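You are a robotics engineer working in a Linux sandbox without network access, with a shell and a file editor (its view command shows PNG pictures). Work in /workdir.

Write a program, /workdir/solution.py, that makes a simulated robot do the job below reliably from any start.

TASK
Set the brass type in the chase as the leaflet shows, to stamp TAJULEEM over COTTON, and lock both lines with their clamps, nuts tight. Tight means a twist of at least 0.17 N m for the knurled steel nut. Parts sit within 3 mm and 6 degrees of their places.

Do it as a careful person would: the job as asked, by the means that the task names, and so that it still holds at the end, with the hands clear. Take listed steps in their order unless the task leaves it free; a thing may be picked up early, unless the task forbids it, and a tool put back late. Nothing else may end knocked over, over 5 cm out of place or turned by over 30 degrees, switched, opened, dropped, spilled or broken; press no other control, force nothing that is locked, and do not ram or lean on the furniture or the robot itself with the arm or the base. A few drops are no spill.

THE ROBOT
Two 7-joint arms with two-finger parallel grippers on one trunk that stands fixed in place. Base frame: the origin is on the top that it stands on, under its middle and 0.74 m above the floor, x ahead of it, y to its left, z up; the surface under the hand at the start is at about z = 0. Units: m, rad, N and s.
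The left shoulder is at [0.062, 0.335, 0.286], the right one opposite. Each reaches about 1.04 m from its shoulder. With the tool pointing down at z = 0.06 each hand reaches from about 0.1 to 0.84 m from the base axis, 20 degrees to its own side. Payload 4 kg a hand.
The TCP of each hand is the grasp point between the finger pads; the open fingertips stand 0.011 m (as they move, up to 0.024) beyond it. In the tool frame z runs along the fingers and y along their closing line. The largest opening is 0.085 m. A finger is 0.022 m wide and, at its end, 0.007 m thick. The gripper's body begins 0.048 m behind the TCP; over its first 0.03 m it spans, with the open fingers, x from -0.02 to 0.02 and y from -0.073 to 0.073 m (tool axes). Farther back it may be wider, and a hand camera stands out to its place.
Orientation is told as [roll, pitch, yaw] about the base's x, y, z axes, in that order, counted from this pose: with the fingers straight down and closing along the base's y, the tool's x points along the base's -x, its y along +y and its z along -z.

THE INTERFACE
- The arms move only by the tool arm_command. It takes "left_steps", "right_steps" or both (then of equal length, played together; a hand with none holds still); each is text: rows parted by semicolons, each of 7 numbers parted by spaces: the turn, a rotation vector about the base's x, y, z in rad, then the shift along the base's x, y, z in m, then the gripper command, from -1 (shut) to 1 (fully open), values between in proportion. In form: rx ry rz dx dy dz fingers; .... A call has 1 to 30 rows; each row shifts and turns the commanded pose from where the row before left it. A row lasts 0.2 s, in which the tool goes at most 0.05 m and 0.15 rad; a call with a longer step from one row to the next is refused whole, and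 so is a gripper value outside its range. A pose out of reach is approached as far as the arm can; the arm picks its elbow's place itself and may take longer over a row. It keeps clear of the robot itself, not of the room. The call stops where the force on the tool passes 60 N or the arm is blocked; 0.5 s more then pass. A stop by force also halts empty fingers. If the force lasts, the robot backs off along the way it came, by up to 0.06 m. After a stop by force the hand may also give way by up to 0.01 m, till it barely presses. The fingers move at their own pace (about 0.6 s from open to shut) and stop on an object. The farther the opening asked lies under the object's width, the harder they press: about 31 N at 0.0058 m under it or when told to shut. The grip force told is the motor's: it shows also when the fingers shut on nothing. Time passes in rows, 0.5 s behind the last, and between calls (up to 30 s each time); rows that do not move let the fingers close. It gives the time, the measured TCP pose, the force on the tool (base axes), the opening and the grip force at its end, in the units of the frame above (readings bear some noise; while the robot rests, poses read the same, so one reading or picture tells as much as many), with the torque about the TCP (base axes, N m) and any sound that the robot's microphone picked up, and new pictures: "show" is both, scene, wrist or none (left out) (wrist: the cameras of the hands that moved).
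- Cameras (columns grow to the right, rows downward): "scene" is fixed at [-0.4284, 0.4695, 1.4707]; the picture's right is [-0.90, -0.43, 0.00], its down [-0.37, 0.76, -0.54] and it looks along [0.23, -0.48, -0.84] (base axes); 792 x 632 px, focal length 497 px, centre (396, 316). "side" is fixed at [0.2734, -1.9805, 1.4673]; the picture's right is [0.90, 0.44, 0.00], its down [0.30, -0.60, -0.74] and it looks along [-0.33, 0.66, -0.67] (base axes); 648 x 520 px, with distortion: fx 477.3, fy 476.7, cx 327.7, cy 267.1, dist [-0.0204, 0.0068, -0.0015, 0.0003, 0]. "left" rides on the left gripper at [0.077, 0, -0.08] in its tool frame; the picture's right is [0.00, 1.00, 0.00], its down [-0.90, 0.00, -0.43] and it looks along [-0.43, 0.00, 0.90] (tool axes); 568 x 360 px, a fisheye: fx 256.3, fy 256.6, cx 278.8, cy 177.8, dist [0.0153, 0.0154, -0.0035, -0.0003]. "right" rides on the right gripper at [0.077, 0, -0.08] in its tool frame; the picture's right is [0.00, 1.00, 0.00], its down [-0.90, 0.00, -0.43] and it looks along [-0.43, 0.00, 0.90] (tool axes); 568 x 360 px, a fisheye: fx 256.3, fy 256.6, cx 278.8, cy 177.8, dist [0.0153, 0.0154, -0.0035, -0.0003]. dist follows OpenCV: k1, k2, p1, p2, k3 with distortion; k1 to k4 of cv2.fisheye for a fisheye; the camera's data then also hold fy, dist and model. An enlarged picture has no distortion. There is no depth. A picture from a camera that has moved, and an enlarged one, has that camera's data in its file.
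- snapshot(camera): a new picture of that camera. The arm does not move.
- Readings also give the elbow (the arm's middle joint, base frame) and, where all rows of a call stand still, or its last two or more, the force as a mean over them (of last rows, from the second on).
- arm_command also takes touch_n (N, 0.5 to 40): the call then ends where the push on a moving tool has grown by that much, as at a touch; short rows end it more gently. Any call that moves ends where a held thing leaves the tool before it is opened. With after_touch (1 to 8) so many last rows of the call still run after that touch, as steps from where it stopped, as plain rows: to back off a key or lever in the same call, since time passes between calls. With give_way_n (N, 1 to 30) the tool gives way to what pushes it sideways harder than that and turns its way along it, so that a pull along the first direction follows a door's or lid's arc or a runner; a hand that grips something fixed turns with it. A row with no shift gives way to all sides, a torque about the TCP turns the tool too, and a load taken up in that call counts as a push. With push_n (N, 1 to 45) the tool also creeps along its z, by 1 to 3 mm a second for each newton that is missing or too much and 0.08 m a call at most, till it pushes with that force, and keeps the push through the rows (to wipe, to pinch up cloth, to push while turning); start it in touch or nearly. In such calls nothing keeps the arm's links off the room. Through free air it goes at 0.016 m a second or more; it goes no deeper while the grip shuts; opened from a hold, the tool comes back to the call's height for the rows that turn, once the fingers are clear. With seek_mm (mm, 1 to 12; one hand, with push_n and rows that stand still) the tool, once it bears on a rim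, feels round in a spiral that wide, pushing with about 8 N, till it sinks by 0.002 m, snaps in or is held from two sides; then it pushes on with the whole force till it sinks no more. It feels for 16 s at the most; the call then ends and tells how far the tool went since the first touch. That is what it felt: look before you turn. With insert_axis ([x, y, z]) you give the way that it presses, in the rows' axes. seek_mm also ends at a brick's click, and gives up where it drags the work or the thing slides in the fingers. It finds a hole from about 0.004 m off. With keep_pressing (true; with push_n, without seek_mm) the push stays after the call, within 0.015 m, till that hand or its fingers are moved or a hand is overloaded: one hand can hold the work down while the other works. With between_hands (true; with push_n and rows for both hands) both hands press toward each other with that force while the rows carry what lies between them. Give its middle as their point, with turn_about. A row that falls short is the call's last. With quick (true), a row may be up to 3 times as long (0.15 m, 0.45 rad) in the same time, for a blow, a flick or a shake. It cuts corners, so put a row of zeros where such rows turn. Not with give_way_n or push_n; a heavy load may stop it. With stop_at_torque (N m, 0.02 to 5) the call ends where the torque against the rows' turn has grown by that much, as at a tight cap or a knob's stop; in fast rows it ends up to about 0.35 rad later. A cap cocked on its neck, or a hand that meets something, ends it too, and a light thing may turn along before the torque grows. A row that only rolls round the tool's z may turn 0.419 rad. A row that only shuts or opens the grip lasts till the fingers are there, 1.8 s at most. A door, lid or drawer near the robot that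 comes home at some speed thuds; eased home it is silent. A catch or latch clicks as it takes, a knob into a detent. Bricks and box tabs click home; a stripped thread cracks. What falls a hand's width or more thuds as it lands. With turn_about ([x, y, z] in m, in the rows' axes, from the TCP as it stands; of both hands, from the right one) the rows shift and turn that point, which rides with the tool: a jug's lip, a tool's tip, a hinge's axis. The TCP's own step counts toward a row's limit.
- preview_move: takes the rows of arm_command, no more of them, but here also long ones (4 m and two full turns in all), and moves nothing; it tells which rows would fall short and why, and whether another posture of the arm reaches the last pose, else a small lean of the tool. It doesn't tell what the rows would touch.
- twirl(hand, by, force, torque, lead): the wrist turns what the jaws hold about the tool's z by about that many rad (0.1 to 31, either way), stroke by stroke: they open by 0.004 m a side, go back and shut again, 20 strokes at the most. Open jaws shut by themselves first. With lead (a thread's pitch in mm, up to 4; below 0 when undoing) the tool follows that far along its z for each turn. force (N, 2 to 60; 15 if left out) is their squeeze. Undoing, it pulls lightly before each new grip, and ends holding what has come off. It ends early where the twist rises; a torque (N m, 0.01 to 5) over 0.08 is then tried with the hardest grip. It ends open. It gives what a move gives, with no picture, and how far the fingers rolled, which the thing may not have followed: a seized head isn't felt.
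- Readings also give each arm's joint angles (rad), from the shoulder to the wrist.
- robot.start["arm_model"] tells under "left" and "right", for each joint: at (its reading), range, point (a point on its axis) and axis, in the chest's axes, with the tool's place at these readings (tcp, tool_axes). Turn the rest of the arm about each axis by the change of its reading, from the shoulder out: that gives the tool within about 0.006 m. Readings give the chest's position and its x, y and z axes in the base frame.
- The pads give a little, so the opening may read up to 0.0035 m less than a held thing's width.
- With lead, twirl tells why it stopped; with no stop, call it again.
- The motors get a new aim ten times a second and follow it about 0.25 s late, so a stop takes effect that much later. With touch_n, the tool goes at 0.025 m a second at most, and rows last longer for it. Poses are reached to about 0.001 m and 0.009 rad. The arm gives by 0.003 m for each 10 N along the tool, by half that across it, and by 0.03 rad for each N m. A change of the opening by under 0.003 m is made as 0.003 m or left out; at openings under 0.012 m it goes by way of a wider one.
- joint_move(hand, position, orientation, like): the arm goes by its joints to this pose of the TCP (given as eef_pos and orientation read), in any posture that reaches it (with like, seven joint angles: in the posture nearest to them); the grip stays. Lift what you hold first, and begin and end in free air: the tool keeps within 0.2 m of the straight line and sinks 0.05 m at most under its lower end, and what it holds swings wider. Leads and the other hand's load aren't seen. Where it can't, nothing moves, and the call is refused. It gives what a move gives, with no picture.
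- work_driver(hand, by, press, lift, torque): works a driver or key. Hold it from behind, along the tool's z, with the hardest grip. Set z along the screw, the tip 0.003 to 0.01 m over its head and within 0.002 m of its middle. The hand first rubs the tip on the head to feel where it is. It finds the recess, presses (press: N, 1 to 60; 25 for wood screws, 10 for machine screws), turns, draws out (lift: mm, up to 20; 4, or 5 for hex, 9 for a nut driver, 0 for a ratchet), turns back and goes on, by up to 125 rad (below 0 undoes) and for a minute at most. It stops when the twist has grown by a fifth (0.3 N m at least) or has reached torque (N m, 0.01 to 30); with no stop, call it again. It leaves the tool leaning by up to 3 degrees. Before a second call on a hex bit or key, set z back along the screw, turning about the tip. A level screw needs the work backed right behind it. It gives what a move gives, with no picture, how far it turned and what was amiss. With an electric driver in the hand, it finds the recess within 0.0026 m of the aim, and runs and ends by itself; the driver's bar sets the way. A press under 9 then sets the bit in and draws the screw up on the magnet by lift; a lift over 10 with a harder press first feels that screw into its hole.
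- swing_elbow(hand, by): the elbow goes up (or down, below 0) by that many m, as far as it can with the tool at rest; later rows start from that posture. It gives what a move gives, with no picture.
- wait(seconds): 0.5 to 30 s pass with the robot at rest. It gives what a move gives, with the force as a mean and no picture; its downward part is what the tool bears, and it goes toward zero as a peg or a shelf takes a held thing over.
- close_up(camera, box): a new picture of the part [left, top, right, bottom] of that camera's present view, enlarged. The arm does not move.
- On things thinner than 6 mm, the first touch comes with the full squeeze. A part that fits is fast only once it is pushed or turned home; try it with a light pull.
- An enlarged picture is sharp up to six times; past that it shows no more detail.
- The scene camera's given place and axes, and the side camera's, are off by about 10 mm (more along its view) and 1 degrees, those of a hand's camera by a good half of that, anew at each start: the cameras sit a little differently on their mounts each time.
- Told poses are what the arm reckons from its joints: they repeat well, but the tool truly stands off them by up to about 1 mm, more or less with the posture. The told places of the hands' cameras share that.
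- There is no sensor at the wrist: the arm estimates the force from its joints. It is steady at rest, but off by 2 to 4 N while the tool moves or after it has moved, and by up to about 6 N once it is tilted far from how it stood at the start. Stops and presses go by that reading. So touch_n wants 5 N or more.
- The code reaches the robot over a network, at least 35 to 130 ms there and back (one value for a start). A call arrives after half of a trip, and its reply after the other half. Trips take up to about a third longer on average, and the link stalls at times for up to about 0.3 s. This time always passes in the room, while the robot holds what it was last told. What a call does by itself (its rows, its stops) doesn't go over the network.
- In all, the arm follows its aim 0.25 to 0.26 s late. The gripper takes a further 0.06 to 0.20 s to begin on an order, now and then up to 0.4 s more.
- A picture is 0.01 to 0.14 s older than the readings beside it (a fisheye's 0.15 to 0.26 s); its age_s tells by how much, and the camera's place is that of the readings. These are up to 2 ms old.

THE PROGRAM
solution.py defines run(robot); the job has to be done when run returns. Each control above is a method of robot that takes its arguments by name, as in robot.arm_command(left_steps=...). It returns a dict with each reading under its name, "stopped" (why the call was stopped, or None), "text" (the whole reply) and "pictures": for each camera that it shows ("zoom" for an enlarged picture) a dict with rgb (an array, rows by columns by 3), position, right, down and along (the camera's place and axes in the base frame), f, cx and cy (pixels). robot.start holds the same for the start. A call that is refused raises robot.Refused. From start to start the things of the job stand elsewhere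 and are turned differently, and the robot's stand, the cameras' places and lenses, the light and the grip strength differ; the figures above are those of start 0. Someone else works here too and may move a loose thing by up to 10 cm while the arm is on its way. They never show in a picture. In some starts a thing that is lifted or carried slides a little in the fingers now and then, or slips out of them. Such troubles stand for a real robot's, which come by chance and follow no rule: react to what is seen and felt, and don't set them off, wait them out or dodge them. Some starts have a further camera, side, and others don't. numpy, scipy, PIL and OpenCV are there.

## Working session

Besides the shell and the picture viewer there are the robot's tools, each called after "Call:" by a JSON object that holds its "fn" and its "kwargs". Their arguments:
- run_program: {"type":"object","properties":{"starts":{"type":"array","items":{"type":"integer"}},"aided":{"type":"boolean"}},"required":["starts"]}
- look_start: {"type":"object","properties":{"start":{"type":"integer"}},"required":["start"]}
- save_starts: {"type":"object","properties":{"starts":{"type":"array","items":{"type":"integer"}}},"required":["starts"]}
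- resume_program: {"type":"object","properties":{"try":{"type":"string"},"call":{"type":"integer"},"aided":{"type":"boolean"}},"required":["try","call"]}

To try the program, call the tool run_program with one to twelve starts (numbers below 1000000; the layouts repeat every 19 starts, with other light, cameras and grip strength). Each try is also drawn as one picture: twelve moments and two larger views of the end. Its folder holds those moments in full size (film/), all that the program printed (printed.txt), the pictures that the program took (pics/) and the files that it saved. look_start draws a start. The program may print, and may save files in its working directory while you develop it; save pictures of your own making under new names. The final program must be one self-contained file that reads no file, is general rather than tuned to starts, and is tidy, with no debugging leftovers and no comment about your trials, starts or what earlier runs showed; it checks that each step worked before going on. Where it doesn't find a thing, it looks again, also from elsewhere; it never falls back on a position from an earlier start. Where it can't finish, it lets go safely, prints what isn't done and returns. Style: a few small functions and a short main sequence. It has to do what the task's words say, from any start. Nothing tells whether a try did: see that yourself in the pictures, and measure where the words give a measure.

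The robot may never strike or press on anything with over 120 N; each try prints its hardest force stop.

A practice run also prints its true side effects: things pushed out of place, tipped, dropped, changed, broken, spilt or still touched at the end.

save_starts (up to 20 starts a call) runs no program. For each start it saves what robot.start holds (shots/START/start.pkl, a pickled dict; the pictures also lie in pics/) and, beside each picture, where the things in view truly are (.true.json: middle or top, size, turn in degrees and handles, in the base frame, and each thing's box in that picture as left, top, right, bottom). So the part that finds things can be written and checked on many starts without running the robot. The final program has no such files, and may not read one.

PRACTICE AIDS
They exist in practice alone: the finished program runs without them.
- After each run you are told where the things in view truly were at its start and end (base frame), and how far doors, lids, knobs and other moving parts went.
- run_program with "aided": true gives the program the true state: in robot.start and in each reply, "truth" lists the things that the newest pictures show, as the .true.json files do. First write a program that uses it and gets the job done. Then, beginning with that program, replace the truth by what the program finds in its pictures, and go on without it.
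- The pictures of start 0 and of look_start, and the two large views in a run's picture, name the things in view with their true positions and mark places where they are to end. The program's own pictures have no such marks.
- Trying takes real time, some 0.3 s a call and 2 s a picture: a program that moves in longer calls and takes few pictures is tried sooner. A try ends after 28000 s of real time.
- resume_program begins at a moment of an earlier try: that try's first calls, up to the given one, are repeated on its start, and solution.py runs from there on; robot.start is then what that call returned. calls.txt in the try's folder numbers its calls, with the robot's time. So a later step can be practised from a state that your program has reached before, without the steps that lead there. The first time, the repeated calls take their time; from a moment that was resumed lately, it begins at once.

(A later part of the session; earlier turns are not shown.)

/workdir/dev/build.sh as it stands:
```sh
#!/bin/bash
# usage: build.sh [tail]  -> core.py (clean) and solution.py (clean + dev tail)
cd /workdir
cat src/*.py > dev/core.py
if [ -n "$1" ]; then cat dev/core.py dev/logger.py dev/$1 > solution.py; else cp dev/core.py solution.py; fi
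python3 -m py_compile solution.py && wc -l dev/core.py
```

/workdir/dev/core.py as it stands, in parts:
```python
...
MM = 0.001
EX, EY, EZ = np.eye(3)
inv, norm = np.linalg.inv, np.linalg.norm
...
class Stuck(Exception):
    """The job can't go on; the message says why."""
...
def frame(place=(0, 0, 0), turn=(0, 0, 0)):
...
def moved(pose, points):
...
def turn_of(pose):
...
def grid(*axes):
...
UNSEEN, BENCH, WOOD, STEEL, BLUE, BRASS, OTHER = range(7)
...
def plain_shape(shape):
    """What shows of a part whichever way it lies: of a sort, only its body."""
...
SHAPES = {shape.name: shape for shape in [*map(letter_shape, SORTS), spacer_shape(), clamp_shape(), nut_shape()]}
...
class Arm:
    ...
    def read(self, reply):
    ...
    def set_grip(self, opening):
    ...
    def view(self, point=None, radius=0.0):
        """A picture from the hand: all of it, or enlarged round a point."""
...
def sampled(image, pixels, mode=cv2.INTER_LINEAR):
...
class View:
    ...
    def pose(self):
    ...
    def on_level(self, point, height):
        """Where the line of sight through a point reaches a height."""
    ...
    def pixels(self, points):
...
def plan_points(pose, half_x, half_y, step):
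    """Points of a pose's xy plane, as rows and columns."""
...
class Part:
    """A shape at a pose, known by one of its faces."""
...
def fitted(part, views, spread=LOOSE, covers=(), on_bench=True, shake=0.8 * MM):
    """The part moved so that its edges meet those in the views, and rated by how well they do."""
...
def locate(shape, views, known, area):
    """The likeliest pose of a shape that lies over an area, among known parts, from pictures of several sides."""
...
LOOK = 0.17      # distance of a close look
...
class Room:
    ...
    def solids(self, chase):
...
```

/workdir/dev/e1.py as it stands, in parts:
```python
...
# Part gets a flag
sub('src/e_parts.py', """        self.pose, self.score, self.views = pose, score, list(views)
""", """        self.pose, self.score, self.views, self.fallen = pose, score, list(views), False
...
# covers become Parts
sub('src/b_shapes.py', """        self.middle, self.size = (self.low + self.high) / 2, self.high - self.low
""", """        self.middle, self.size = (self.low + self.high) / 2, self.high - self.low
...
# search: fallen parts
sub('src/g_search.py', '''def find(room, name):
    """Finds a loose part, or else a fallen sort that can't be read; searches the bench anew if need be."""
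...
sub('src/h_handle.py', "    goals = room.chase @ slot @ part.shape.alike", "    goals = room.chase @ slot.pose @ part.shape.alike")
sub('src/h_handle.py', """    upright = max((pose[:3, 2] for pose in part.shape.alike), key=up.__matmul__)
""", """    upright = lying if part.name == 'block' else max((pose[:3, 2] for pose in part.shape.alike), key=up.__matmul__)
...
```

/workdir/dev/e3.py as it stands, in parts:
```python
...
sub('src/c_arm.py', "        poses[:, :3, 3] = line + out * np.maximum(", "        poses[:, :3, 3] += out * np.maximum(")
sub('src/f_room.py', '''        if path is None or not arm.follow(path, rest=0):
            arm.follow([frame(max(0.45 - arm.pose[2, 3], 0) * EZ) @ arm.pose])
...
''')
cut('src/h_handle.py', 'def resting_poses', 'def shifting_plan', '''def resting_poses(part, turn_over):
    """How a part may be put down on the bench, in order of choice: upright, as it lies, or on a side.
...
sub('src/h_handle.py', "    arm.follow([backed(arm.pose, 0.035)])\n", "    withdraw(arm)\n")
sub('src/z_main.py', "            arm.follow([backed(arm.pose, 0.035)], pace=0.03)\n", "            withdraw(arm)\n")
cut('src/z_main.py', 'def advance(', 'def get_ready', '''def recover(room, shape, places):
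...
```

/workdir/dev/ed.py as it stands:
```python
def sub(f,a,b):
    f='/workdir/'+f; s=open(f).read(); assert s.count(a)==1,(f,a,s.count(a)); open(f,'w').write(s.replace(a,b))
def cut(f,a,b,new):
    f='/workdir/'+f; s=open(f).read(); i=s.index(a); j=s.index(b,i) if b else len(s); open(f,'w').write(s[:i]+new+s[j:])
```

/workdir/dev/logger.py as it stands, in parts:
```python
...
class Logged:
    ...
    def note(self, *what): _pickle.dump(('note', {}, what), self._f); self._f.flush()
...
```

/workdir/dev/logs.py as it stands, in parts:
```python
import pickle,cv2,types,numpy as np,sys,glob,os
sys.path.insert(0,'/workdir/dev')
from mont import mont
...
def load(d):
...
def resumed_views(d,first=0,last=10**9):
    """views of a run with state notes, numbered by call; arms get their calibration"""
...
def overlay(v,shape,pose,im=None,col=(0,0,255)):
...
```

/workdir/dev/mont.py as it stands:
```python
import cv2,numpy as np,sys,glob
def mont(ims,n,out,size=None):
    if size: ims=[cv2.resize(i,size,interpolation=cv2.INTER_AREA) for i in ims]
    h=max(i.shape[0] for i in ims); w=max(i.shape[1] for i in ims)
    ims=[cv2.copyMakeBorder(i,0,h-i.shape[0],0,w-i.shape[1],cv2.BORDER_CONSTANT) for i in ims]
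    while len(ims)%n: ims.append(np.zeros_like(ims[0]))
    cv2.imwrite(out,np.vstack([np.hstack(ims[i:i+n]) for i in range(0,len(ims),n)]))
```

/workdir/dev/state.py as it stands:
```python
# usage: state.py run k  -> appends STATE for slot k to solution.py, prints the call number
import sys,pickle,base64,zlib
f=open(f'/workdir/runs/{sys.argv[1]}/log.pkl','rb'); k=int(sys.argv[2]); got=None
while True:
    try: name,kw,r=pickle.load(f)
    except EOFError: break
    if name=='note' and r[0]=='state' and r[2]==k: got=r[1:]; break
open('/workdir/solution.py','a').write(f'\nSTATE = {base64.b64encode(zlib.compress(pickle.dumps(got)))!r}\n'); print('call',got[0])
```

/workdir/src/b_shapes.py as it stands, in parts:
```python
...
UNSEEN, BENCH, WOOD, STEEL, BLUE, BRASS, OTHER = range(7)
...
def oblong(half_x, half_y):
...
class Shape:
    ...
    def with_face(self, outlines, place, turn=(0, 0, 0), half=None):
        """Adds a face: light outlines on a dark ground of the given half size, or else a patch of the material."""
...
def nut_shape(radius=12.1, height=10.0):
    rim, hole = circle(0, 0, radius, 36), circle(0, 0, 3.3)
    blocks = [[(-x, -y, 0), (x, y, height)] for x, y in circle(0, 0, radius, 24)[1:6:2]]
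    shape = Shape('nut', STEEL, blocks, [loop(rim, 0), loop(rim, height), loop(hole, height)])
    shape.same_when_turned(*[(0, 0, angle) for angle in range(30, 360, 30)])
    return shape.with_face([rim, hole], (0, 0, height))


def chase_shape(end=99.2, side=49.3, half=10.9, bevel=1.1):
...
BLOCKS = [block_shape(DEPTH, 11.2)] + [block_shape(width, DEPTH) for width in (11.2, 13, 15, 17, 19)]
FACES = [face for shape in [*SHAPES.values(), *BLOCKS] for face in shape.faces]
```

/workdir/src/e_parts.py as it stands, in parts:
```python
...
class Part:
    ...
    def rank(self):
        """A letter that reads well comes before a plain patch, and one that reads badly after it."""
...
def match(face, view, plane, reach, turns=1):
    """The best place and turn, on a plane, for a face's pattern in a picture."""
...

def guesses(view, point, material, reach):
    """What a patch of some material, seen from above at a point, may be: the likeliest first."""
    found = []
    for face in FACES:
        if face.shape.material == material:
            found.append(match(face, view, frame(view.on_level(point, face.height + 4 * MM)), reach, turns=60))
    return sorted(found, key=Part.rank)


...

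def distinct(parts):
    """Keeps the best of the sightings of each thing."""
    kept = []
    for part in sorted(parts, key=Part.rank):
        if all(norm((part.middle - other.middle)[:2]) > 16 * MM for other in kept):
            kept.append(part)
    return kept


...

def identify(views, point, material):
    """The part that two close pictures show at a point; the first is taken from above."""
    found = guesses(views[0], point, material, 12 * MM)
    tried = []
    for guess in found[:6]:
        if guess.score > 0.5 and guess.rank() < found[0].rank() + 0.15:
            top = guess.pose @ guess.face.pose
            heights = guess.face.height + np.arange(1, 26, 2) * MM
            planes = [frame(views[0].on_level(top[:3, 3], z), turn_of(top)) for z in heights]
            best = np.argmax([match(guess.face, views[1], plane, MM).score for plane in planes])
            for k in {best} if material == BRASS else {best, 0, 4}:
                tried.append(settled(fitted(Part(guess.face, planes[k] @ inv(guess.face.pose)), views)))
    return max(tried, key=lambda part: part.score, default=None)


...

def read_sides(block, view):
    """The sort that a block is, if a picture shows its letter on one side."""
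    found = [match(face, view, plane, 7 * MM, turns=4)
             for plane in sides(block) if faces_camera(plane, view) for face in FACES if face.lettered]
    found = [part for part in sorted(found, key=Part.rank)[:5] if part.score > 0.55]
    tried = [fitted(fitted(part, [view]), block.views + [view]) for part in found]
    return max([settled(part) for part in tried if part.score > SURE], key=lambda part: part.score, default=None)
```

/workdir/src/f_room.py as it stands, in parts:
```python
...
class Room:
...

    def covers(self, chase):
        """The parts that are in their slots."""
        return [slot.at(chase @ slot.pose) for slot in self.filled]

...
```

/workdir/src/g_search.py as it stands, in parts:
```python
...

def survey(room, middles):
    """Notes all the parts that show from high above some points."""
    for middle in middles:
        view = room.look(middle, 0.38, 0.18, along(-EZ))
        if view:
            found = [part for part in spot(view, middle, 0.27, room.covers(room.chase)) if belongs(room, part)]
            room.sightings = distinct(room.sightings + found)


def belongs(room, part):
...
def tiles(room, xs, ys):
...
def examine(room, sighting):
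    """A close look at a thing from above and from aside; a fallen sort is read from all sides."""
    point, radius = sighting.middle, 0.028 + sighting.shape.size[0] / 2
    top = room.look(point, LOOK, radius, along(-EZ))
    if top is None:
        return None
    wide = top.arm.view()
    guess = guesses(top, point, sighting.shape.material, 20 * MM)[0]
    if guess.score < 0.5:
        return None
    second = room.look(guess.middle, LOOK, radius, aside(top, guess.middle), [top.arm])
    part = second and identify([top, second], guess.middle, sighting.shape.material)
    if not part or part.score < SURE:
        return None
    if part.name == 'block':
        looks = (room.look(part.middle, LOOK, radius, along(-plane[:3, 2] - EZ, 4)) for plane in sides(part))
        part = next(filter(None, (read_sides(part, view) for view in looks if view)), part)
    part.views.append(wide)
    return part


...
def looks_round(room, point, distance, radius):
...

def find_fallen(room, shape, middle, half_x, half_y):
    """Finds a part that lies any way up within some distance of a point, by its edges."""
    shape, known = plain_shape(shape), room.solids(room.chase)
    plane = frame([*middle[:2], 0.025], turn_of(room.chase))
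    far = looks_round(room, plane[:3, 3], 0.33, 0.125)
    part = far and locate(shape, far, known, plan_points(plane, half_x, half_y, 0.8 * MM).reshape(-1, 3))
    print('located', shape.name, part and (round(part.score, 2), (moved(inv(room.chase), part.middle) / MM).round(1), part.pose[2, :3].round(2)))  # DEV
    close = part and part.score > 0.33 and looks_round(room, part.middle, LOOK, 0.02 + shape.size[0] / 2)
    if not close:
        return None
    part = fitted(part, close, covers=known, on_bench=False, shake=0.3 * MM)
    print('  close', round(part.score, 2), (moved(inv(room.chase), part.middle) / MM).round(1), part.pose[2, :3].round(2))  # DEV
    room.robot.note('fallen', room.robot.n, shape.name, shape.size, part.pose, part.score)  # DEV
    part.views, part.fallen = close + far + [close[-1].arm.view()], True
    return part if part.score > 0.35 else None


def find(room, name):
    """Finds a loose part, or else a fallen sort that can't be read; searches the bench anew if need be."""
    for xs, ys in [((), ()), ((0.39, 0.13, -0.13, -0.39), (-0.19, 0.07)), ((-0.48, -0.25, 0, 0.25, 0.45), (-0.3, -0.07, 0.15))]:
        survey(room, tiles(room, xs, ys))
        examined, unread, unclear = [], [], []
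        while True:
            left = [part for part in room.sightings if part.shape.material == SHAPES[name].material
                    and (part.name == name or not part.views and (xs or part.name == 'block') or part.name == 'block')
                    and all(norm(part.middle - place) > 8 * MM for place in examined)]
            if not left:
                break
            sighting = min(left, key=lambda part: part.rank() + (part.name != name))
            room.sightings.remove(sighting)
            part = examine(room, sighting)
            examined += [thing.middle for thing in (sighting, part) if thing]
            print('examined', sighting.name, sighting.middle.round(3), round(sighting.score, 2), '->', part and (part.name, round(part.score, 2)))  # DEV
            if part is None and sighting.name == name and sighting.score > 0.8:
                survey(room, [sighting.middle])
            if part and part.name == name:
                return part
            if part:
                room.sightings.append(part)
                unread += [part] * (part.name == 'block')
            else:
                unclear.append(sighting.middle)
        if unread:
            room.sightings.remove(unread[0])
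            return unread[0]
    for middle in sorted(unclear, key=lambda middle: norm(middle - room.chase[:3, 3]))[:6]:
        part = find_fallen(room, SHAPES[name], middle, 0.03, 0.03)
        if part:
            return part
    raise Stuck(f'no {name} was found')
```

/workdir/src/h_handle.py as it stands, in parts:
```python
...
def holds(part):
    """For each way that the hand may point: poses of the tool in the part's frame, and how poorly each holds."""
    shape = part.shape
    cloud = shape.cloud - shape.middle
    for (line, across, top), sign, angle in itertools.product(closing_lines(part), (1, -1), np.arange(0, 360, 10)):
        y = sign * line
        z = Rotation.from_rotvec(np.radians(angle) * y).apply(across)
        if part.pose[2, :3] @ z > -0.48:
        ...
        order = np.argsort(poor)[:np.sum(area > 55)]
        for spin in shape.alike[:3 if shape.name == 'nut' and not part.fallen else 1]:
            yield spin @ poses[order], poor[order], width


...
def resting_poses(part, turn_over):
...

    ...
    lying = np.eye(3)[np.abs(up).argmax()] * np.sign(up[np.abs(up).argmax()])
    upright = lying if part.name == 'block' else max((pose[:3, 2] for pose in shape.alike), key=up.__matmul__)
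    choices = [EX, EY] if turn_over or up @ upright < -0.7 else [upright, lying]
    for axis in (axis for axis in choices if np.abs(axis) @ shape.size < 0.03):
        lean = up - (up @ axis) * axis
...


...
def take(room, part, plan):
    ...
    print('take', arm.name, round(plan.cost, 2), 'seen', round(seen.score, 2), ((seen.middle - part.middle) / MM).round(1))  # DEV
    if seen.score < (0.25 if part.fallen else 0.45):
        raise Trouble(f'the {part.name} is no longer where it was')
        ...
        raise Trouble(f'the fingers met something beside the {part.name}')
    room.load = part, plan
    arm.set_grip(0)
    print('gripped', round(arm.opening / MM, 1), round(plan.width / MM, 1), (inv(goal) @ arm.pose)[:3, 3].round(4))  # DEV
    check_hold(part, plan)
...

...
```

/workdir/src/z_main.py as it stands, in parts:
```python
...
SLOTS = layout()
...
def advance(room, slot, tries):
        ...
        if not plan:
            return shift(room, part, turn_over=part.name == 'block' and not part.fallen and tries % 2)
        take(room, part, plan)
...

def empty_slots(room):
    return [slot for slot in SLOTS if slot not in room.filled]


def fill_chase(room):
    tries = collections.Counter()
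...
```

View /workdir/m1.png

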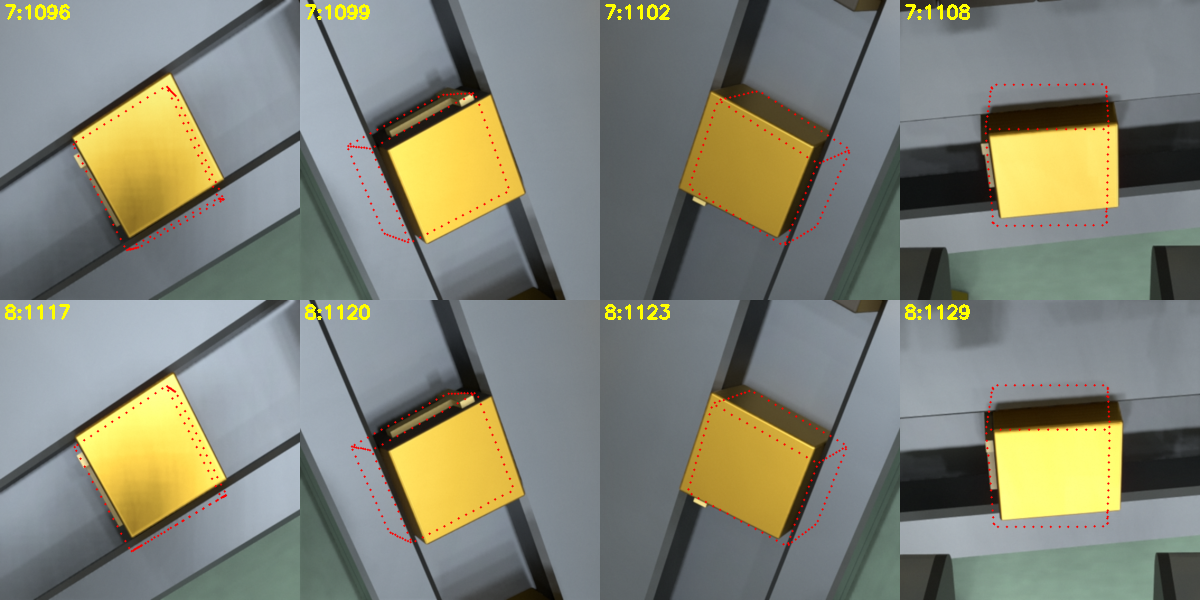

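```bash
cd /workdir/dev && cat > e4.py <<'E'
from ed import *
cut('src/g_search.py', 'def find_fallen', 'def find(room', '''def find_fallen(room, shape, middle, half_x, half_y):
    """Finds a part that lies any way up within some distance of a point, by its edges."""
    plane, known = frame([*middle[:2], 0.025], turn_of(room.chase)), room.solids(room.chase)
    far = looks_round(room, plane[:3, 3], 0.33, 0.125)
    rough = far and locate(plain_shape(shape), far, known, plan_points(plane, half_x, half_y, 0.8 * MM).reshape(-1, 3))
    print('located', shape.name, rough and (round(rough.score, 2), (moved(inv(room.chase), rough.middle) / MM).round(1), rough.pose[2, :3].round(2)))  # DEV
    close = rough and rough.score > 0.35 and looks_round(room, rough.middle, LOOK, 0.02 + shape.size[0] / 2)
    if not close:
        return None
    turns = grid([0, 1, 2, 3], [0, 2]) * np.pi / 2 if shape.material == BRASS else [(0, 0)]
    poses = [frame(rough.middle, turn_of(rough.pose)) @ frame(turn=a * EX) @ frame(turn=b * EZ) @ frame(-shape.middle)
             for a, b in turns]
    part = max((fitted(Part(shape.faces[0], pose), close, covers=known, on_bench=False, shake=0.3 * MM) for pose in poses),
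               key=lambda part: part.score)
    print('  close', round(part.score, 2), (moved(inv(room.chase), part.middle) / MM).round(1), part.pose[2, :3].round(2))  # DEV
    room.robot.note('fallen', room.robot.n, shape.name, shape.size, part.pose, part.score)  # DEV
    part.views, part.fallen = close + far + [close[-1].arm.view()], True
    return part if part.score > 0.35 else None


''')
sub('src/h_handle.py', "upright = lying if part.name == 'block' else max(", "upright = max(")
sub('src/z_main.py', "part.name == 'block' and not part.fallen and tries % 2", "part.name == 'block' and tries % 2")
sub('src/g_search.py', """    for middle in sorted(unclear, key=""", """    unclear += [part.middle for part in room.sightings if part.shape.material == SHAPES[name].material and part.score < 0.8]
    for middle in sorted(unclear, key=""")
E
python3 e4.py; cd ..; dev/build.sh; cat > dev/t30.py <<'E'
# replays find_fallen on recorded pictures
import sys,time; sys.path.insert(0,'/workdir/dev')
from logs import *
d='runs/'+sys.argv[1]; L=load(d); ims=[]; k=0; jobs=[]
for n,_,r in L:
    if n=='note' and r[0]=='state': k=r[2]
    if n=='note' and r[0]=='fallen': jobs.append((k,r))
for i in [int(a) for a in sys.argv[2:]] or range(len(jobs)):
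    k,(_,n,name,size,pose,score)=jobs[i]; room,V=resumed_views(d,n-40,n+1); room.filled=SLOTS[:k]
    vs=list(V.values())[-10:]; it=iter(vs); room.look=lambda *a,**k: next(it)
    for a in room.arms: a.view=lambda *a: next(it)
    room.robot=types.SimpleNamespace(note=lambda *a:0,n=0)
    shape=SLOTS[k].shape; t=time.time()
    p=find_fallen(room,shape,room.chase[:3,3],0.11,0.06); print('   was',round(score,2),round(time.time()-t),'s')
    for v in p.views[:2]:
        im=cv2.resize(overlay(v,shape,p.pose),(200,200),interpolation=cv2.INTER_AREA); cv2.putText(im,f'{i}',(4,18),0,.6,(0,255,255),2); ims.append(im)
mont(ims,6,'/workdir/m1.png')
E
python3 dev/t30.py 029_start0 | grep -v located
```

```text
1686 dev/core.py
  close 0.83 [22.8 27.5 22.5] [-0.01 -0.73  0.68]
   was 0.77 7 s
  close 0.54 [-17.7  22.7  18. ] [ 0.02 -0.   -1.  ]
   was 0.82 8 s
  close 0.66 [ 55.4 -24.   18.9] [-0.82 -0.58 -0.  ]
   was 0.88 8 s
  close 0.66 [-39.1   5.8  28. ] [ 0.  1. -0.]
   was 0.82 7 s
  close 0.65 [-68.7 -12.2  28.4] [ 0.01  1.   -0.  ]
   was 0.81 9 s
  close 0.77 [ 73.  -24.8  17. ] [-0.82 -0.   -0.57]
   was 0.77 7 s
  close 0.51 [-14.4 -25.7  17.9] [ 0.05  1.   -0.02]
   was 0.68 9 s
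  close 0.59 [  5.3 -26.3  14.6] [ 1.   -0.   -0.03]
   was 0.53 8 s
  close 0.51 [  5.3 -26.4  14.8] [-1.    0.01 -0.04]
   was 0.52 8 s
```

View /workdir/m1.png

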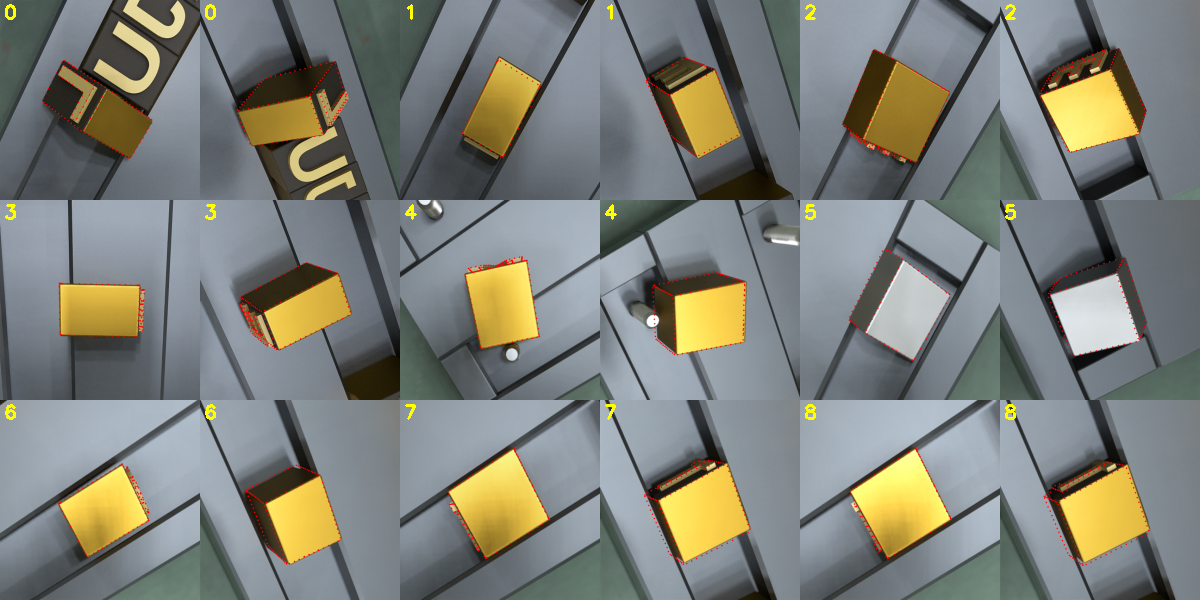

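```bash
cd /workdir/dev && python3 - <<'E'
from ed import *
sub('src/h_handle.py', """    choices = [EX, EY] if turn_over or up @ upright < -0.7 else [upright, lying]
""", """    choices = [EX, EY, lying] if turn_over or up @ upright < -0.7 else [upright, lying]
""")
sub('src/h_handle.py', "(0.25 if part.fallen else 0.45)", "(0.2 if part.fallen else 0.45)")
E
cd ..; dev/build.sh drops.py; python3 dev/state.py 026_start0 14
```

```text
1686 dev/core.py
call 496
```

Call:
{"fn": "resume_program", "kwargs": {"try": "026_start0", "call": 496}}

```text
start 0: the program ran to its end; ended at 2352 s after 933 calls; force stops 0; side effects: none; picture: runs/030_start0/film.png
truly, at the start (base frame, m): brass t letter middle [0.486, -0.287, 0.012], turned 31.0 degrees; brass a letter middle [0.216, -0.11, 0.012], turned 3.0 degrees; brass j letter middle [0.438, 0.14, 0.012], turned -19.0 degrees; brass u letter middle [0.09, -0.182, 0.012], turned 1.0 degrees; brass l letter middle [0.258, 0.139, 0.012], turned -167.0 degrees; brass e letter middle [0.229, -0.245, 0.012], turned 138.0 degrees; brass e letter middle [0.361, -0.28, 0.012], turned 5.0 degrees; brass m letter middle [0.124, 0.091, 0.012], turned -178.0 degrees; blue wedge clamp middle [0.432, 0.259, 0.01], turned 167.0 degrees; blank spacer middle [0.124, 0.174, 0.01], turned 108.0 degrees; brass c letter middle [0.386, 0.39, 0.022], turned 68.0 degrees; brass o letter middle [0.513, -0.132, 0.012], turned -97.0 degrees; brass t letter middle [0.321, 0.251, 0.02], turned -97.0 degrees; brass t letter middle [0.164, -0.266, 0.012], turned 108.0 degrees; brass o letter middle [0.19, 0.126, 0.012], turned 13.0 degrees; brass n letter middle [0.483, -0.089, 0.012], turned -134.0 degrees
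truly, at the end (base frame, m): brass t letter middle [0.381, 0.0, 0.02], turned -90.0 degrees; brass a letter middle [0.381, 0.015, 0.02], turned -90.0 degrees; brass j letter middle [0.381, 0.029, 0.02], turned -90.0 degrees; brass u letter middle [0.381, 0.043, 0.02], turned -90.0 degrees; brass l letter middle [0.381, 0.057, 0.02], turned -90.0 degrees; brass e letter middle [0.381, 0.083, 0.02], turned -90.0 degrees; brass e letter middle [0.381, 0.07, 0.02], turned -90.0 degrees; brass m letter middle [0.381, 0.099, 0.02], turned -90.0 degrees; blue wedge clamp middle [0.33, 0.138, 0.018], turned -91.0 degrees; blank spacer middle [0.329, 0.103, 0.018], turned -90.0 degrees; brass c letter middle [0.329, 0.012, 0.02], turned -90.0 degrees; brass o letter middle [0.329, 0.073, 0.02], turned -90.0 degrees; brass t letter middle [0.329, 0.058, 0.02], turned -90.0 degrees; brass t letter middle [0.329, 0.044, 0.02], turned -90.0 degrees; brass o letter middle [0.329, 0.028, 0.02], turned 90.0 degrees; brass n letter middle [0.329, 0.09, 0.02], turned -90.0 degrees
```

```bash
cd /workdir && python3 dev/story.py 030_start0
```

```text
## 030_start0 
14N@496: N L0.6 DROP !fingers are empty; loc0.6 [0.85 @-14,-28,23] shift L2.1 loc0.29 N L0.9 
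15spacer@597: spacer R1.3 DROP !fingers are empty; loc0.58 [0.69 @-42,-30,19] shift L4.8 loc0.28 spacer L1.6 
16clamp@703: clamp L1.6 DROP !fingers are empty; loc0.65 [0.7 @-59,18,28] shift L2.2 !fingers met something beside clamp; loc0.67 [0.8 @-60,18,28] shift L2.4 !fingers met something beside clamp; loc0.67 [0.79 @-60,18,28] shift L2.4 loc0.29 clamp L1.5 
17clamp@860: clamp L2.0 DROP !fingers are empty; loc0.64 [0.79 @-55,-8,28] shift L2.8 loc0.32 clamp L1.6 
18nut@968: nut L0.7 DROP !fingers are empty; loc0.44 [0.52 @-58,61,11] shift-NONE !there is no way to take hold of nut; loc0.45 [0.52 @-51,61,11] shift L1.7 loc0.33 nut>spacer nut L0.5 
19nut@1271: spacer spacer>0 spacer>0 spacer spacer spacer>0 spacer loc0.39 [0.33 @-44,-57,4] loc0.41 [0.34 @50,-85,16] loc0.39 [0.33 @132,18,8] loc0.35 Stopped, as no nut was found. Not done: nut
```

```bash
cd /workdir && python3 dev/fallen.py 030_start0 2 3 6 7; python3 - <<'E'
import sys; sys.path.insert(0,'/workdir/dev')
from logs import *
notes=[r for n,k,r in load('runs/030_start0') if n=='note' and r[0]=='fallen']; print([r[1]-496 for r in notes])
E
python3 dev/calls.py runs/030_start0 238 246 | cut -c1-200; grep "examined" runs/030_start0/printed.txt | tail -9
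```

```text
2 734 clamp 0.7 [728, 731, 734, 742]
3 760 clamp 0.8 [754, 757, 760, 766]
6 999 nut 0.52 [993, 996, 999]
7 1028 nut 0.52 [1022, 1025, 1028, 1034]
[31, 134, 238, 264, 289, 396, 503, 532, 882, 898, 915]
238 close_up {'camera': 'left', 'box': [101, 56, 240, 195]}
239 snapshot {'camera': 'left'}
240 arm_command left 7 rows sum [-69.8  -8.1 200.2] g1.00 {} t 1094.7 pos [219.2 138.7 301.3] ori [0.0, -0.002, 2.093] F [1.9, 0.2, -1.0] T [0.18, 0.23, 0.02] w 0.0847 0.1 
241 close_up {'camera': 'left', 'box': [153, 0, 401, 190]}
242 snapshot {'camera': 'left'}
243 arm_command left 15 rows sum [ 149.3    0.6 -227.3] g0.59 {} t 1104.7 pos [369.2 139.2  75.1] ori [0.002, 0.349, -2.608] F [0.8, 0.3, -0.8] T [0.21, 0.01, -0.13] w 0.068 0.0 
244 arm_command left 3 rows sum [-0.5  0.1 -1.4] g0.59 {} t 1105.9 pos [369.  140.   72.5] ori [0.002, 0.349, -2.609] F [0.5, 0.6, -1.6] T [0.17, -0.11, -0.04] w 0.068 0.3 
245 arm_command left 3 rows sum [-0.3 -0.7  1.2] g0.59 {} t 1107.1 pos [368.3 138.7  73.9] ori [-0.008, 0.349, -2.611] F [0.9, -0.1, -1.4] T [0.08, -0.02, 0.05] w 0.068 0.1 
246 close_up {'camera': 'left', 'box': [199, 153, 352, 305]}
examined nut [0.268 0.032 0.013] 1.0 -> ('spacer', np.float64(0.69))
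examined nut [ 0.183 -0.054  0.009] 0.92 -> ('nut', np.float64(0.79))
examined spacer [0.268 0.028 0.014] 0.92 -> ('spacer', np.float64(0.7))
examined spacer [ 0.268 -0.446  0.014] 0.79 -> None
examined spacer [0.348 0.135 0.014] 0.68 -> None
examined spacer [0.268 0.03  0.014] 0.94 -> ('spacer', np.float64(0.69))
examined spacer [0.308 0.171 0.014] 0.75 -> ('spacer', np.float64(0.63))
examined spacer [0.026 0.349 0.014] 0.71 -> None
examined spacer [ 0.395 -0.014  0.014] 0.69 -> ('spacer', np.float64(0.66))
```

View /workdir/m1.png

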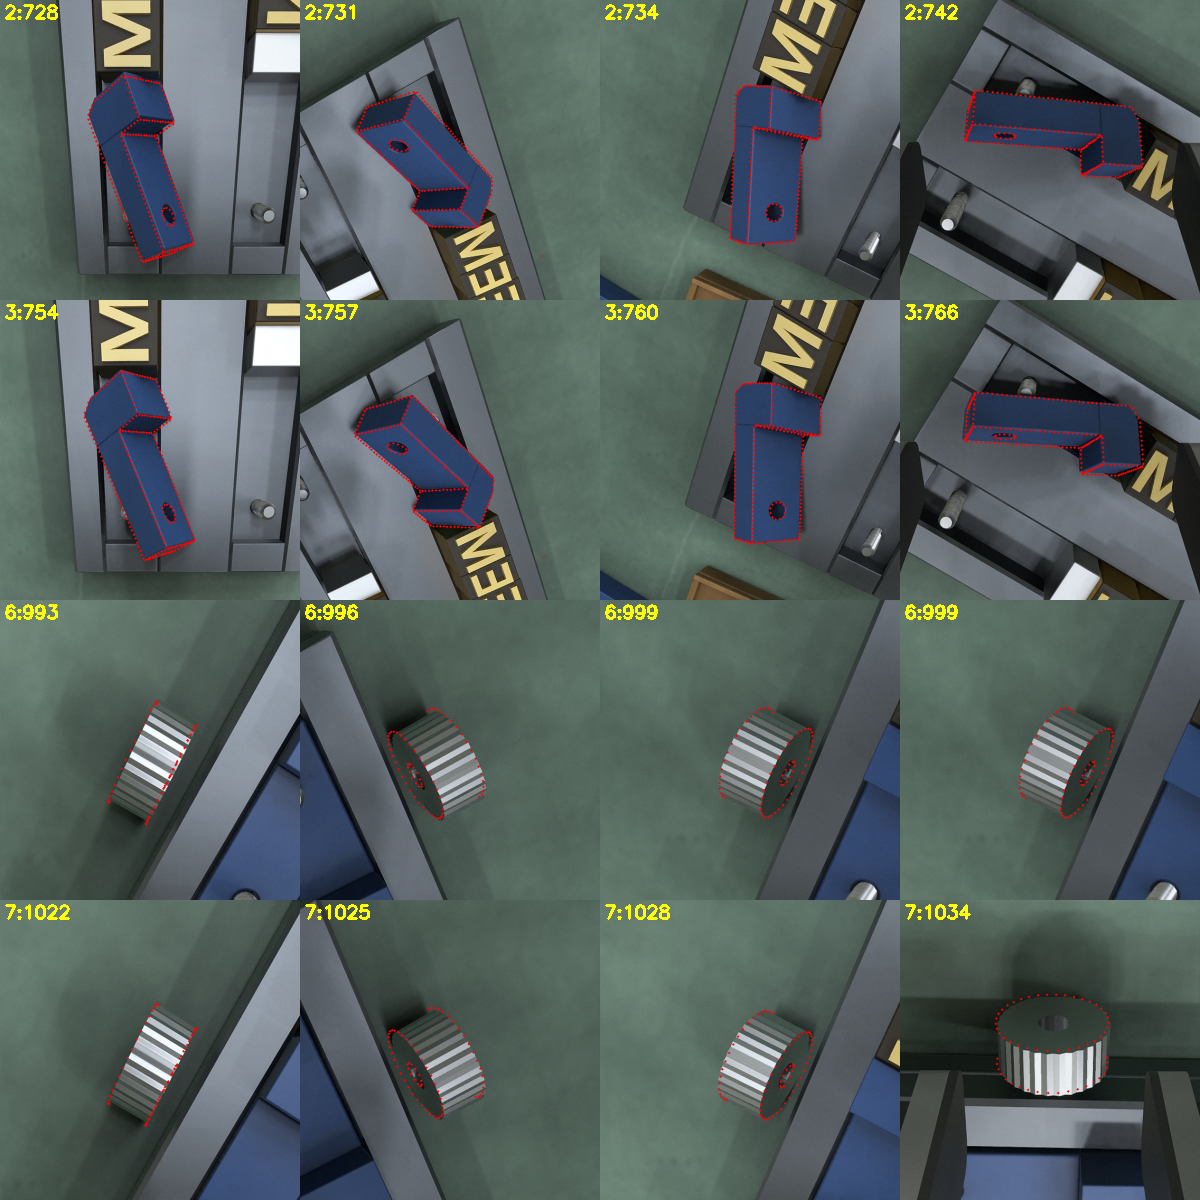

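```bash
cd /workdir && python3 dev/calls.py runs/030_start0 247 249 | cut -c1-210;python3 dev/calls.py runs/030_start0 269 274 | cut -c1-210; python3 - <<'E'
import sys; sys.path.insert(0,'/workdir/dev')
from logs import *
L=[x for x in load('runs/030_start0') if x[0]!='note']
for n in (243,244,245,247,248,269,271,272): r=L[n][2]; print(n,r.get('left_joint angles'),r.get('left_elbow'))
E
grep -A4 "close 0.7 \[-5\|close 0.8 \[-\|close 0.79 \[-5\|close 0.79 \[-6" runs/030_start0/printed.txt | grep "take\|gripped"
```

```text
247 arm_command left 1 rows sum [  3.9   2.7 -12.3] g0.59 {} t 1108.0 pos [372.3 141.5  61.6] ori [-0.003, 0.347, -2.609] F [0.0, 1.7, -2.6] T [-0.02, -0.27, -0.16] w 0.068 0.1 
248 arm_command left 3 rows sum [  6.5   3.8 -20.7] g0.59 {'touch_n': 9} t 1109.7 pos [377.9 143.1  49.3] ori [0.014, 0.347, -2.602] F [1.0, 0.5, -1.4] T [0.19, 0.0, 0.04] w 0.068 0.4 stopped in row 2 (left han
249 arm_command left 3 rows sum [-10.5  -5.7  49.9] g0.59 {} t 1111.0 pos [367.4 137.7  99.8] ori [0.012, 0.347, -2.604] F [0.7, 1.1, -1.2] T [0.15, -0.06, -0.07] w 0.068 0.0 
269 arm_command left 15 rows sum [ 148.6    0.8 -225.3] g0.59 {} t 1172.0 pos [367.7 139.4  75. ] ori [-0.002, 0.351, -2.587] F [1.9, -0.3, -2.6] T [0.31, 0.12, 0.01] w 0.068 0.2 
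270 close_up {'camera': 'left', 'box': [200, 153, 352, 305]}
271 arm_command left 1 rows sum [  3.8   3.3 -12. ] g0.59 {} t 1172.9 pos [371.9 142.2  62.6] ori [-0.002, 0.349, -2.587] F [1.8, -0.8, -2.0] T [0.37, 0.11, 0.12] w 0.068 0.1 
272 arm_command left 3 rows sum [  6.4   4.  -20.7] g0.59 {'touch_n': 9} t 1174.5 pos [378.1 144.5  49.3] ori [0.009, 0.351, -2.583] F [1.4, 0.2, -0.8] T [0.1, -0.01, 0.01] w 0.068 0.1 stopped in row 2 (left ha
273 arm_command left 3 rows sum [-10.4  -6.1  50.1] g0.59 {} t 1175.7 pos [367.  138.3  99.2] ori [0.009, 0.349, -2.583] F [1.9, -0.7, -1.6] T [0.37, 0.07, 0.09] w 0.068 0.0 
274 arm_command left 7 rows sum [-80.6 -95.1 175.6] g1.00 {} t 1177.8 pos [286.4  43.4 275.1] ori [0.0, 0.002, -2.62] F [1.0, 0.7, -2.2] T [0.13, 0.0, -0.07] w 0.0847 0.1 
243 [0.84, 0.503, 0.002, 2.231, 0.822, 0.473, -2.122] [0.199, 0.1831, 0.6549]
244 [0.845, 0.508, 0.009, 2.234, 0.831, 0.464, -2.133] [0.2001, 0.181, 0.6531]
245 [0.841, 0.508, -0.003, 2.224, 0.815, 0.485, -2.119] [0.2001, 0.181, 0.6531]
247 [0.853, 0.541, 0.035, 2.236, 0.859, 0.431, -2.154] [0.207, 0.1699, 0.6459]
248 [0.881, 0.574, 0.098, 2.25, 0.916, 0.358, -2.21] [0.2101, 0.1568, 0.6389]
269 [0.852, 0.506, 0.009, 2.225, 0.801, 0.483, -2.129] [0.1979, 0.1801, 0.6541]
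271 [0.86, 0.539, 0.042, 2.231, 0.838, 0.44, -2.159] [0.2049, 0.1692, 0.647]
272 [0.883, 0.578, 0.098, 2.243, 0.89, 0.374, -2.204] [0.2099, 0.156, 0.6378]
take left 2.22 seen 0.74 [-0.   0.2  0. ]
take left 2.37 seen 0.77 [-0.   0.9 -0.3]
take left 2.39 seen 0.78 [ 0.3  0.9 -0.4]
gripped 59.6 59.4 [ 0.0003  0.     -0.0009]
take left 2.8 seen 0.77 [ 0.5 -0.3  0.5]
gripped 56.1 55.8 [-0.0004  0.0005 -0.0007]
```

```bash
cd /workdir/dev && cat > e5.py <<'E'
from ed import *
sub('src/b_shapes.py', """    return shape.with_face([rim, hole], (0, 0, height))
""", """    shape.with_face([rim, hole], (0, 0, height))
    return shape.with_face([oblong(radius, height / 2)], (0, radius - 0.4, height / 2), (-90, 0, 0))
""")
cut('src/e_parts.py', 'def guesses', 'def distinct', '''def guesses(view, point, faces, reach):
    """Which of some faces a patch, seen from above at a point, may be: the likeliest first."""
    found = [match(face, view, frame(view.on_level(point, face.height + 4 * MM)), reach, turns=60) for face in faces]
    return sorted(found, key=Part.rank)


def spot(view, middle, radius, wanted, covers):
    """The parts that show in a picture from above round a point, other than the covered ones."""
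    points = plan_points(frame([*middle[:2], 0.018]), radius, radius, MM / 2)
    shown, found = view.material.copy(), []
    for part in covers:
        corners = moved(part.pose, part.shape.corners + 2 * MM * np.sign(part.shape.corners - part.shape.middle))
        hull = cv2.fillConvexPoly(np.zeros_like(shown), cv2.convexHull(np.int32(view.pixels(corners))), 1)
        shown[(hull > 0) & ((shown == STEEL) | (shown == part.shape.material))] = UNSEEN
    materials = sampled(shown, view.pixels(points), cv2.INTER_NEAREST)
    for material, faces in wanted.items():
        mask = cv2.morphologyEx(np.uint8(materials == material), cv2.MORPH_OPEN, np.ones((3, 3)))
        mask = cv2.morphologyEx(mask, cv2.MORPH_CLOSE, np.ones((5, 5)))
        _, _, sizes, centres = cv2.connectedComponentsWithStats(mask)
        for size, (column, row) in zip(sizes[1:], np.int32(centres[1:])):
            if 150 < size[4] < 8000 and max(size[2:4]) < 150:
                found.append(guesses(view, points[row, column], faces, 12 * MM)[0])
    return distinct([part for part in found if part.rank() < -0.65])


''')
sub('src/e_parts.py', '''def identify(views, point, material):
    """The part that two close pictures show at a point; the first is taken from above."""
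    found = guesses(views[0], point, material, 12 * MM)
''', '''def identify(views, point, faces):
    """The part that two close pictures show at a point; the first is taken from above."""
    found = guesses(views[0], point, faces, 12 * MM)
''')
sub('src/e_parts.py', "for k in {best} if material == BRASS else", "for k in {best} if guess.shape.material == BRASS else")
sub('src/e_parts.py', "def read_sides(block, view):", "def read_sides(block, view, faces):")
sub('src/e_parts.py', "for face in FACES if face.lettered]", "for face in faces if face.lettered]")
sub('src/g_search.py', "spot(view, middle, 0.27, room.covers(room.chase)) if belongs(room, part)]\n            room.sightings = distinct(room.sightings + found)",
  "XX")
sub('src/g_search.py', "            found = [part for part in XX", """            found = spot(view, middle, 0.27, room.wanted(), room.solids(room.chase))
            room.sightings = distinct(room.sightings + [part for part in found if belongs(room, part)])""")
sub('src/g_search.py', """    point, radius = sighting.middle, 0.028 + sighting.shape.size[0] / 2
""", """    point, radius, faces = sighting.middle, 0.028 + sighting.shape.size[0] / 2, room.wanted()[sighting.shape.material]
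""")
sub('src/g_search.py', "guesses(top, point, sighting.shape.material, 20 * MM)", "guesses(top, point, faces, 20 * MM)")
sub('src/g_search.py', "identify([top, second], guess.middle, sighting.shape.material)", "identify([top, second], guess.middle, faces)")
sub('src/g_search.py', "read_sides(part, view) for view", "read_sides(part, view, faces) for view")
sub('src/f_room.py', '''    def covers(self, chase):''', '''    def empty_slots(self):
        return [slot for slot in SLOTS if slot not in self.filled]

    def wanted(self):
        """The faces by which the missing parts may be known, for each material."""
        missing = [slot.shape for slot in self.empty_slots()]
        faces = [face for face in FACES if face.shape in missing + BLOCKS]
        return {shape.material: [face for face in faces if face.shape.material == shape.material] for shape in missing}

    def covers(self, chase):''')
sub('src/z_main.py', '''def empty_slots(room):
    return [slot for slot in SLOTS if slot not in room.filled]


''', '')
s=open('/workdir/src/z_main.py').read().replace('empty_slots(room)','room.empty_slots()'); open('/workdir/src/z_main.py','w').write(s)
sub('src/h_handle.py', "shape.name == 'nut' and not part.fallen else 1]", "shape.name == 'nut' and part.pose[2, 2] > 0.97 else 1]")
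cut('src/g_search.py', 'def find(room', None, '''def find(room, name):
    """Finds a loose part, or else a fallen sort that can't be read; searches the bench anew if need be."""
    shape = SHAPES[name]
    for xs, ys in SEARCHES:
        survey(room, tiles(room, xs, ys))
        examined, unread, unclear = [], [], []
        while True:
            left = [part for part in room.sightings if part.shape.material == shape.material
                    and (part.name in (name, 'block') or xs and not part.views)
                    and all(norm(part.middle - place) > 8 * MM for place in examined)]
            if not left:
                break
            sighting = min(left, key=lambda part: part.rank() + (part.name != name))
            room.sightings.remove(sighting)
            part = examine(room, sighting)
            examined += [thing.middle for thing in (sighting, part) if thing]
            print('examined', sighting.name, sighting.middle.round(3), round(sighting.score, 2), '->', part and (part.name, round(part.score, 2)))  # DEV
            if part is None:
                unclear.append(sighting)
                survey(room, [sighting.middle] if sighting.name == name and sighting.score > 0.8 else [])
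            elif part.name == name:
                return part
            else:
                room.sightings.append(part)
                unread += [part] * (part.name == 'block')
        if unread:
            return unread[0]
    places = [(room.chase[:3, 3], 0.11, 0.06)] + [(part.middle, 0.03, 0.03) for part in sorted(unclear, key=Part.rank)[:6]]
    part = next(filter(None, (find_fallen(room, shape, *place) for place in places)), None)
    if part is None:
        raise Stuck(f'no {name} was found')
    return part
''')
sub('src/g_search.py', """def survey(room, middles):""", """# Where to look from above, in the chase's frame: first nowhere, then all over the bench, then farther out.
SEARCHES = [((), ()), ((0.39, 0.13, -0.13, -0.39), (-0.19, 0.07)), ((-0.48, -0.25, 0, 0.25, 0.45), (-0.3, -0.07, 0.15))]


def survey(room, middles):""")
sub('src/g_search.py', "    return part if part.score > 0.35 else None", "    return part if part.score > (0.3 if shape.name == 'nut' else 0.36) else None")
sub('src/h_handle.py', """    room.load = part, plan
    arm.set_grip(0)
""", """    room.load, room.sightings = (part, plan), [other for other in room.sightings if norm(other.middle - part.middle) > 0.012]
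    arm.set_grip(0)
""")
E
python3 e5.py; cd ..; dev/build.sh try1.py; python3 - <<'E'
import sys; sys.path.insert(0,'/workdir/dev')
from logs import *
print([(r[1],r[2]) for n,k,r in load('runs/030_start0') if n=='note' and r[0]=='state'])
E
python3 dev/state.py 030_start0 19
```

```text
1692 dev/core.py
[(496, 14), (597, 15), (703, 16), (860, 17), (968, 18), (1271, 19)]
call 1271
```

Call:
{"fn": "resume_program", "kwargs": {"try": "030_start0", "call": 1271}}

```text
start 0: the program ran to its end; ended at 2401 s after 238 calls; force stops 0; side effects: none; picture: runs/031_start0/film.png
truly, at the start (base frame, m): brass t letter middle [0.486, -0.287, 0.012], turned 31.0 degrees; brass a letter middle [0.216, -0.11, 0.012], turned 3.0 degrees; brass j letter middle [0.438, 0.14, 0.012], turned -19.0 degrees; brass u letter middle [0.09, -0.182, 0.012], turned 1.0 degrees; brass l letter middle [0.258, 0.139, 0.012], turned -167.0 degrees; brass e letter middle [0.229, -0.245, 0.012], turned 138.0 degrees; brass e letter middle [0.361, -0.28, 0.012], turned 5.0 degrees; brass m letter middle [0.124, 0.091, 0.012], turned -178.0 degrees; blue wedge clamp middle [0.432, 0.259, 0.01], turned 167.0 degrees; blank spacer middle [0.124, 0.174, 0.01], turned 108.0 degrees; brass c letter middle [0.386, 0.39, 0.022], turned 68.0 degrees; brass o letter middle [0.513, -0.132, 0.012], turned -97.0 degrees; brass t letter middle [0.321, 0.251, 0.02], turned -97.0 degrees; brass t letter middle [0.164, -0.266, 0.012], turned 108.0 degrees; brass o letter middle [0.19, 0.126, 0.012], turned 13.0 degrees; brass n letter middle [0.483, -0.089, 0.012], turned -134.0 degrees
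truly, at the end (base frame, m):
```

```bash
cd /workdir && python3 dev/story.py 031_start0; grep "examined\|twists" runs/031_start0/printed.txt | cut -c1-150 | sed -n '1,8p;$p'
```

```text
## 031_start0 
19nut@1271: nut L0.8 
20call@: Out of place: spacer, clamp, clamp, nut
examined nut [0.225 0.052 0.009] 0.93 -> ('nut', np.float64(0.78))
  twists 0.09 [-0.02 -0.07  0.02 -0.06 -0.05  0.07  0.06  0.04 -0.08  0.1 ] [29. 29. 29. 29. 29. 29. 29. 29. 29. 29.]
  twists 0.03 [ 0.17  0.09 -0.03 -0.11 -0.02 -0.04  0.1   0.11 -0.04  0.14] [29. 29. 29. 29. 29. 29. 29. 29. 29. 29.]
  twists 0.09 [-0.01  0.    0.08  0.09  0.12  0.05 -0.07 -0.04  0.01  0.04] [35. 35. 35. 35. 35. 35. 35. 35. 35. 35.]
  twists 0.12 [-0.1   0.09  0.04 -0.07 -0.02  0.06  0.06 -0.06 -0.09 -0.04] [40. 40. 40. 40. 40. 40. 40. 40. 40. 40.]
  twists 0.11 [-0.14 -0.08  0.05  0.07  0.   -0.06 -0.03 -0.06 -0.06  0.01] [40. 40. 35. 35. 35. 35. 35. 35. 35. 35.]
  twists 0.07 [-0.03 -0.03 -0.09 -0.02 -0.02 -0.01  0.11 -0.01 -0.01  0.19] [29. 29. 29. 29. 29. 29. 29. 29. 29. 29.]
  twists -0.08 [0.27 0.26 0.08 0.14 0.18 0.22 0.22 0.2  0.24 0.25] [35. 35. 35. 35. 35. 35. 35. 35. 35. 35.]
  twists -0.18 [0.49 0.5  0.45 0.38 0.52 0.5  0.46 0.37 0.28 0.45] [29. 31. 35. 35. 40. 40. 40. 35. 31. 29.]
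```

```bash
cd /workdir && grep "^sits" runs/031_start0/printed.txt | cut -c1-100 | tail -32
```

```text
sits nut 0.77 [-0.1 -0.  -0.1] [-0.6 -0.2  0. ]
sits T 0.88 [0.2 0.3 0.5] [-0.2 -0.1  0.4]
sits A 0.89 [0.  0.3 0.4] [-0.2  0.   0.4]
sits J 0.82 [-0.1  0.3  0.3] [0.  0.2 0.1]
sits U 0.81 [-0.2  0.2  0.4] [0.1 0.4 0.1]
sits L 0.8 [-0.2 -0.2  0.3] [0.3 0.4 0.5]
sits spacer 0.74 [ 0.2  0.4 -0.1] [-0.3  0.7  0.3]
sits C 0.82 [0.3 0.6 0.7] [ 1.4  0.9 -1. ]
sits O 0.78 [-0.3  1.   0.5] [1.8 1.7 0.4]
sits E 0.89 [-0.   0.4  0.4] [-0.1 -1.3  0. ]
sits E 0.89 [-0.5  0.5  0.4] [ 1.5 -0.3 -0.1]
sits M 0.83 [-0.6  0.1  0.7] [ 0.9 -0.4  0.4]
sits T 0.79 [0.5 1.1 0.3] [ 1.6 -1.7 -0.1]
sits T 0.91 [0.1 0.1 0.3] [-0.5 -0.9  0.5]
sits O 0.85 [-0.2  0.3  0.6] [-0.3 -0.3 -0.3]
sits N 0.85 [-0.3  0.4  0.5] [-0.1 -0.2  0.9]
sits spacer 0.35 [ 0.1 -0.4 -0.2] [ 1.6  0.2 -0.5]
sits clamp 0.3 [-0.6 -0.8 -0.1] [ 1.4  1.9 -2.9]
sits nut 0.8 [-0.2 -0.2 -0. ] [-0.4  0.1  0. ]
sits clamp 0.37 [-0.1 -1.3  0. ] [1.1 0.8 0. ]
sits nut 0.35 [ 0.1 -0.7 -0.2] [ 1.5 -0.2 -0. ]
sits spacer 0.37 [0.4 1.1 0. ] [-1.   0.2 -1.9]
sits clamp 0.43 [ 0.2 -0.4  0.1] [-5.  -1.3  2.4]
sits clamp 0.46 [-0.6  0.5  0.1] [-2.9 -0.5  1.6]
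sits nut 0.23 [ 0.1 -0.1  0.1] [-0.  -0.3  0. ]
sits spacer 0.41 [0.1 0.4 0.2] [-1.6  0.5  0.4]
sits clamp 0.45 [ 0.2 -0.5  0. ] [-2.8 -0.8  1.3]
sits clamp 0.6 [-0.5 -0.4  0.1] [-3.4  3.7  1. ]
sits nut 0.27 [ 0.1 -0.1 -0.1] [-0.1  0.1 -0. ]
```

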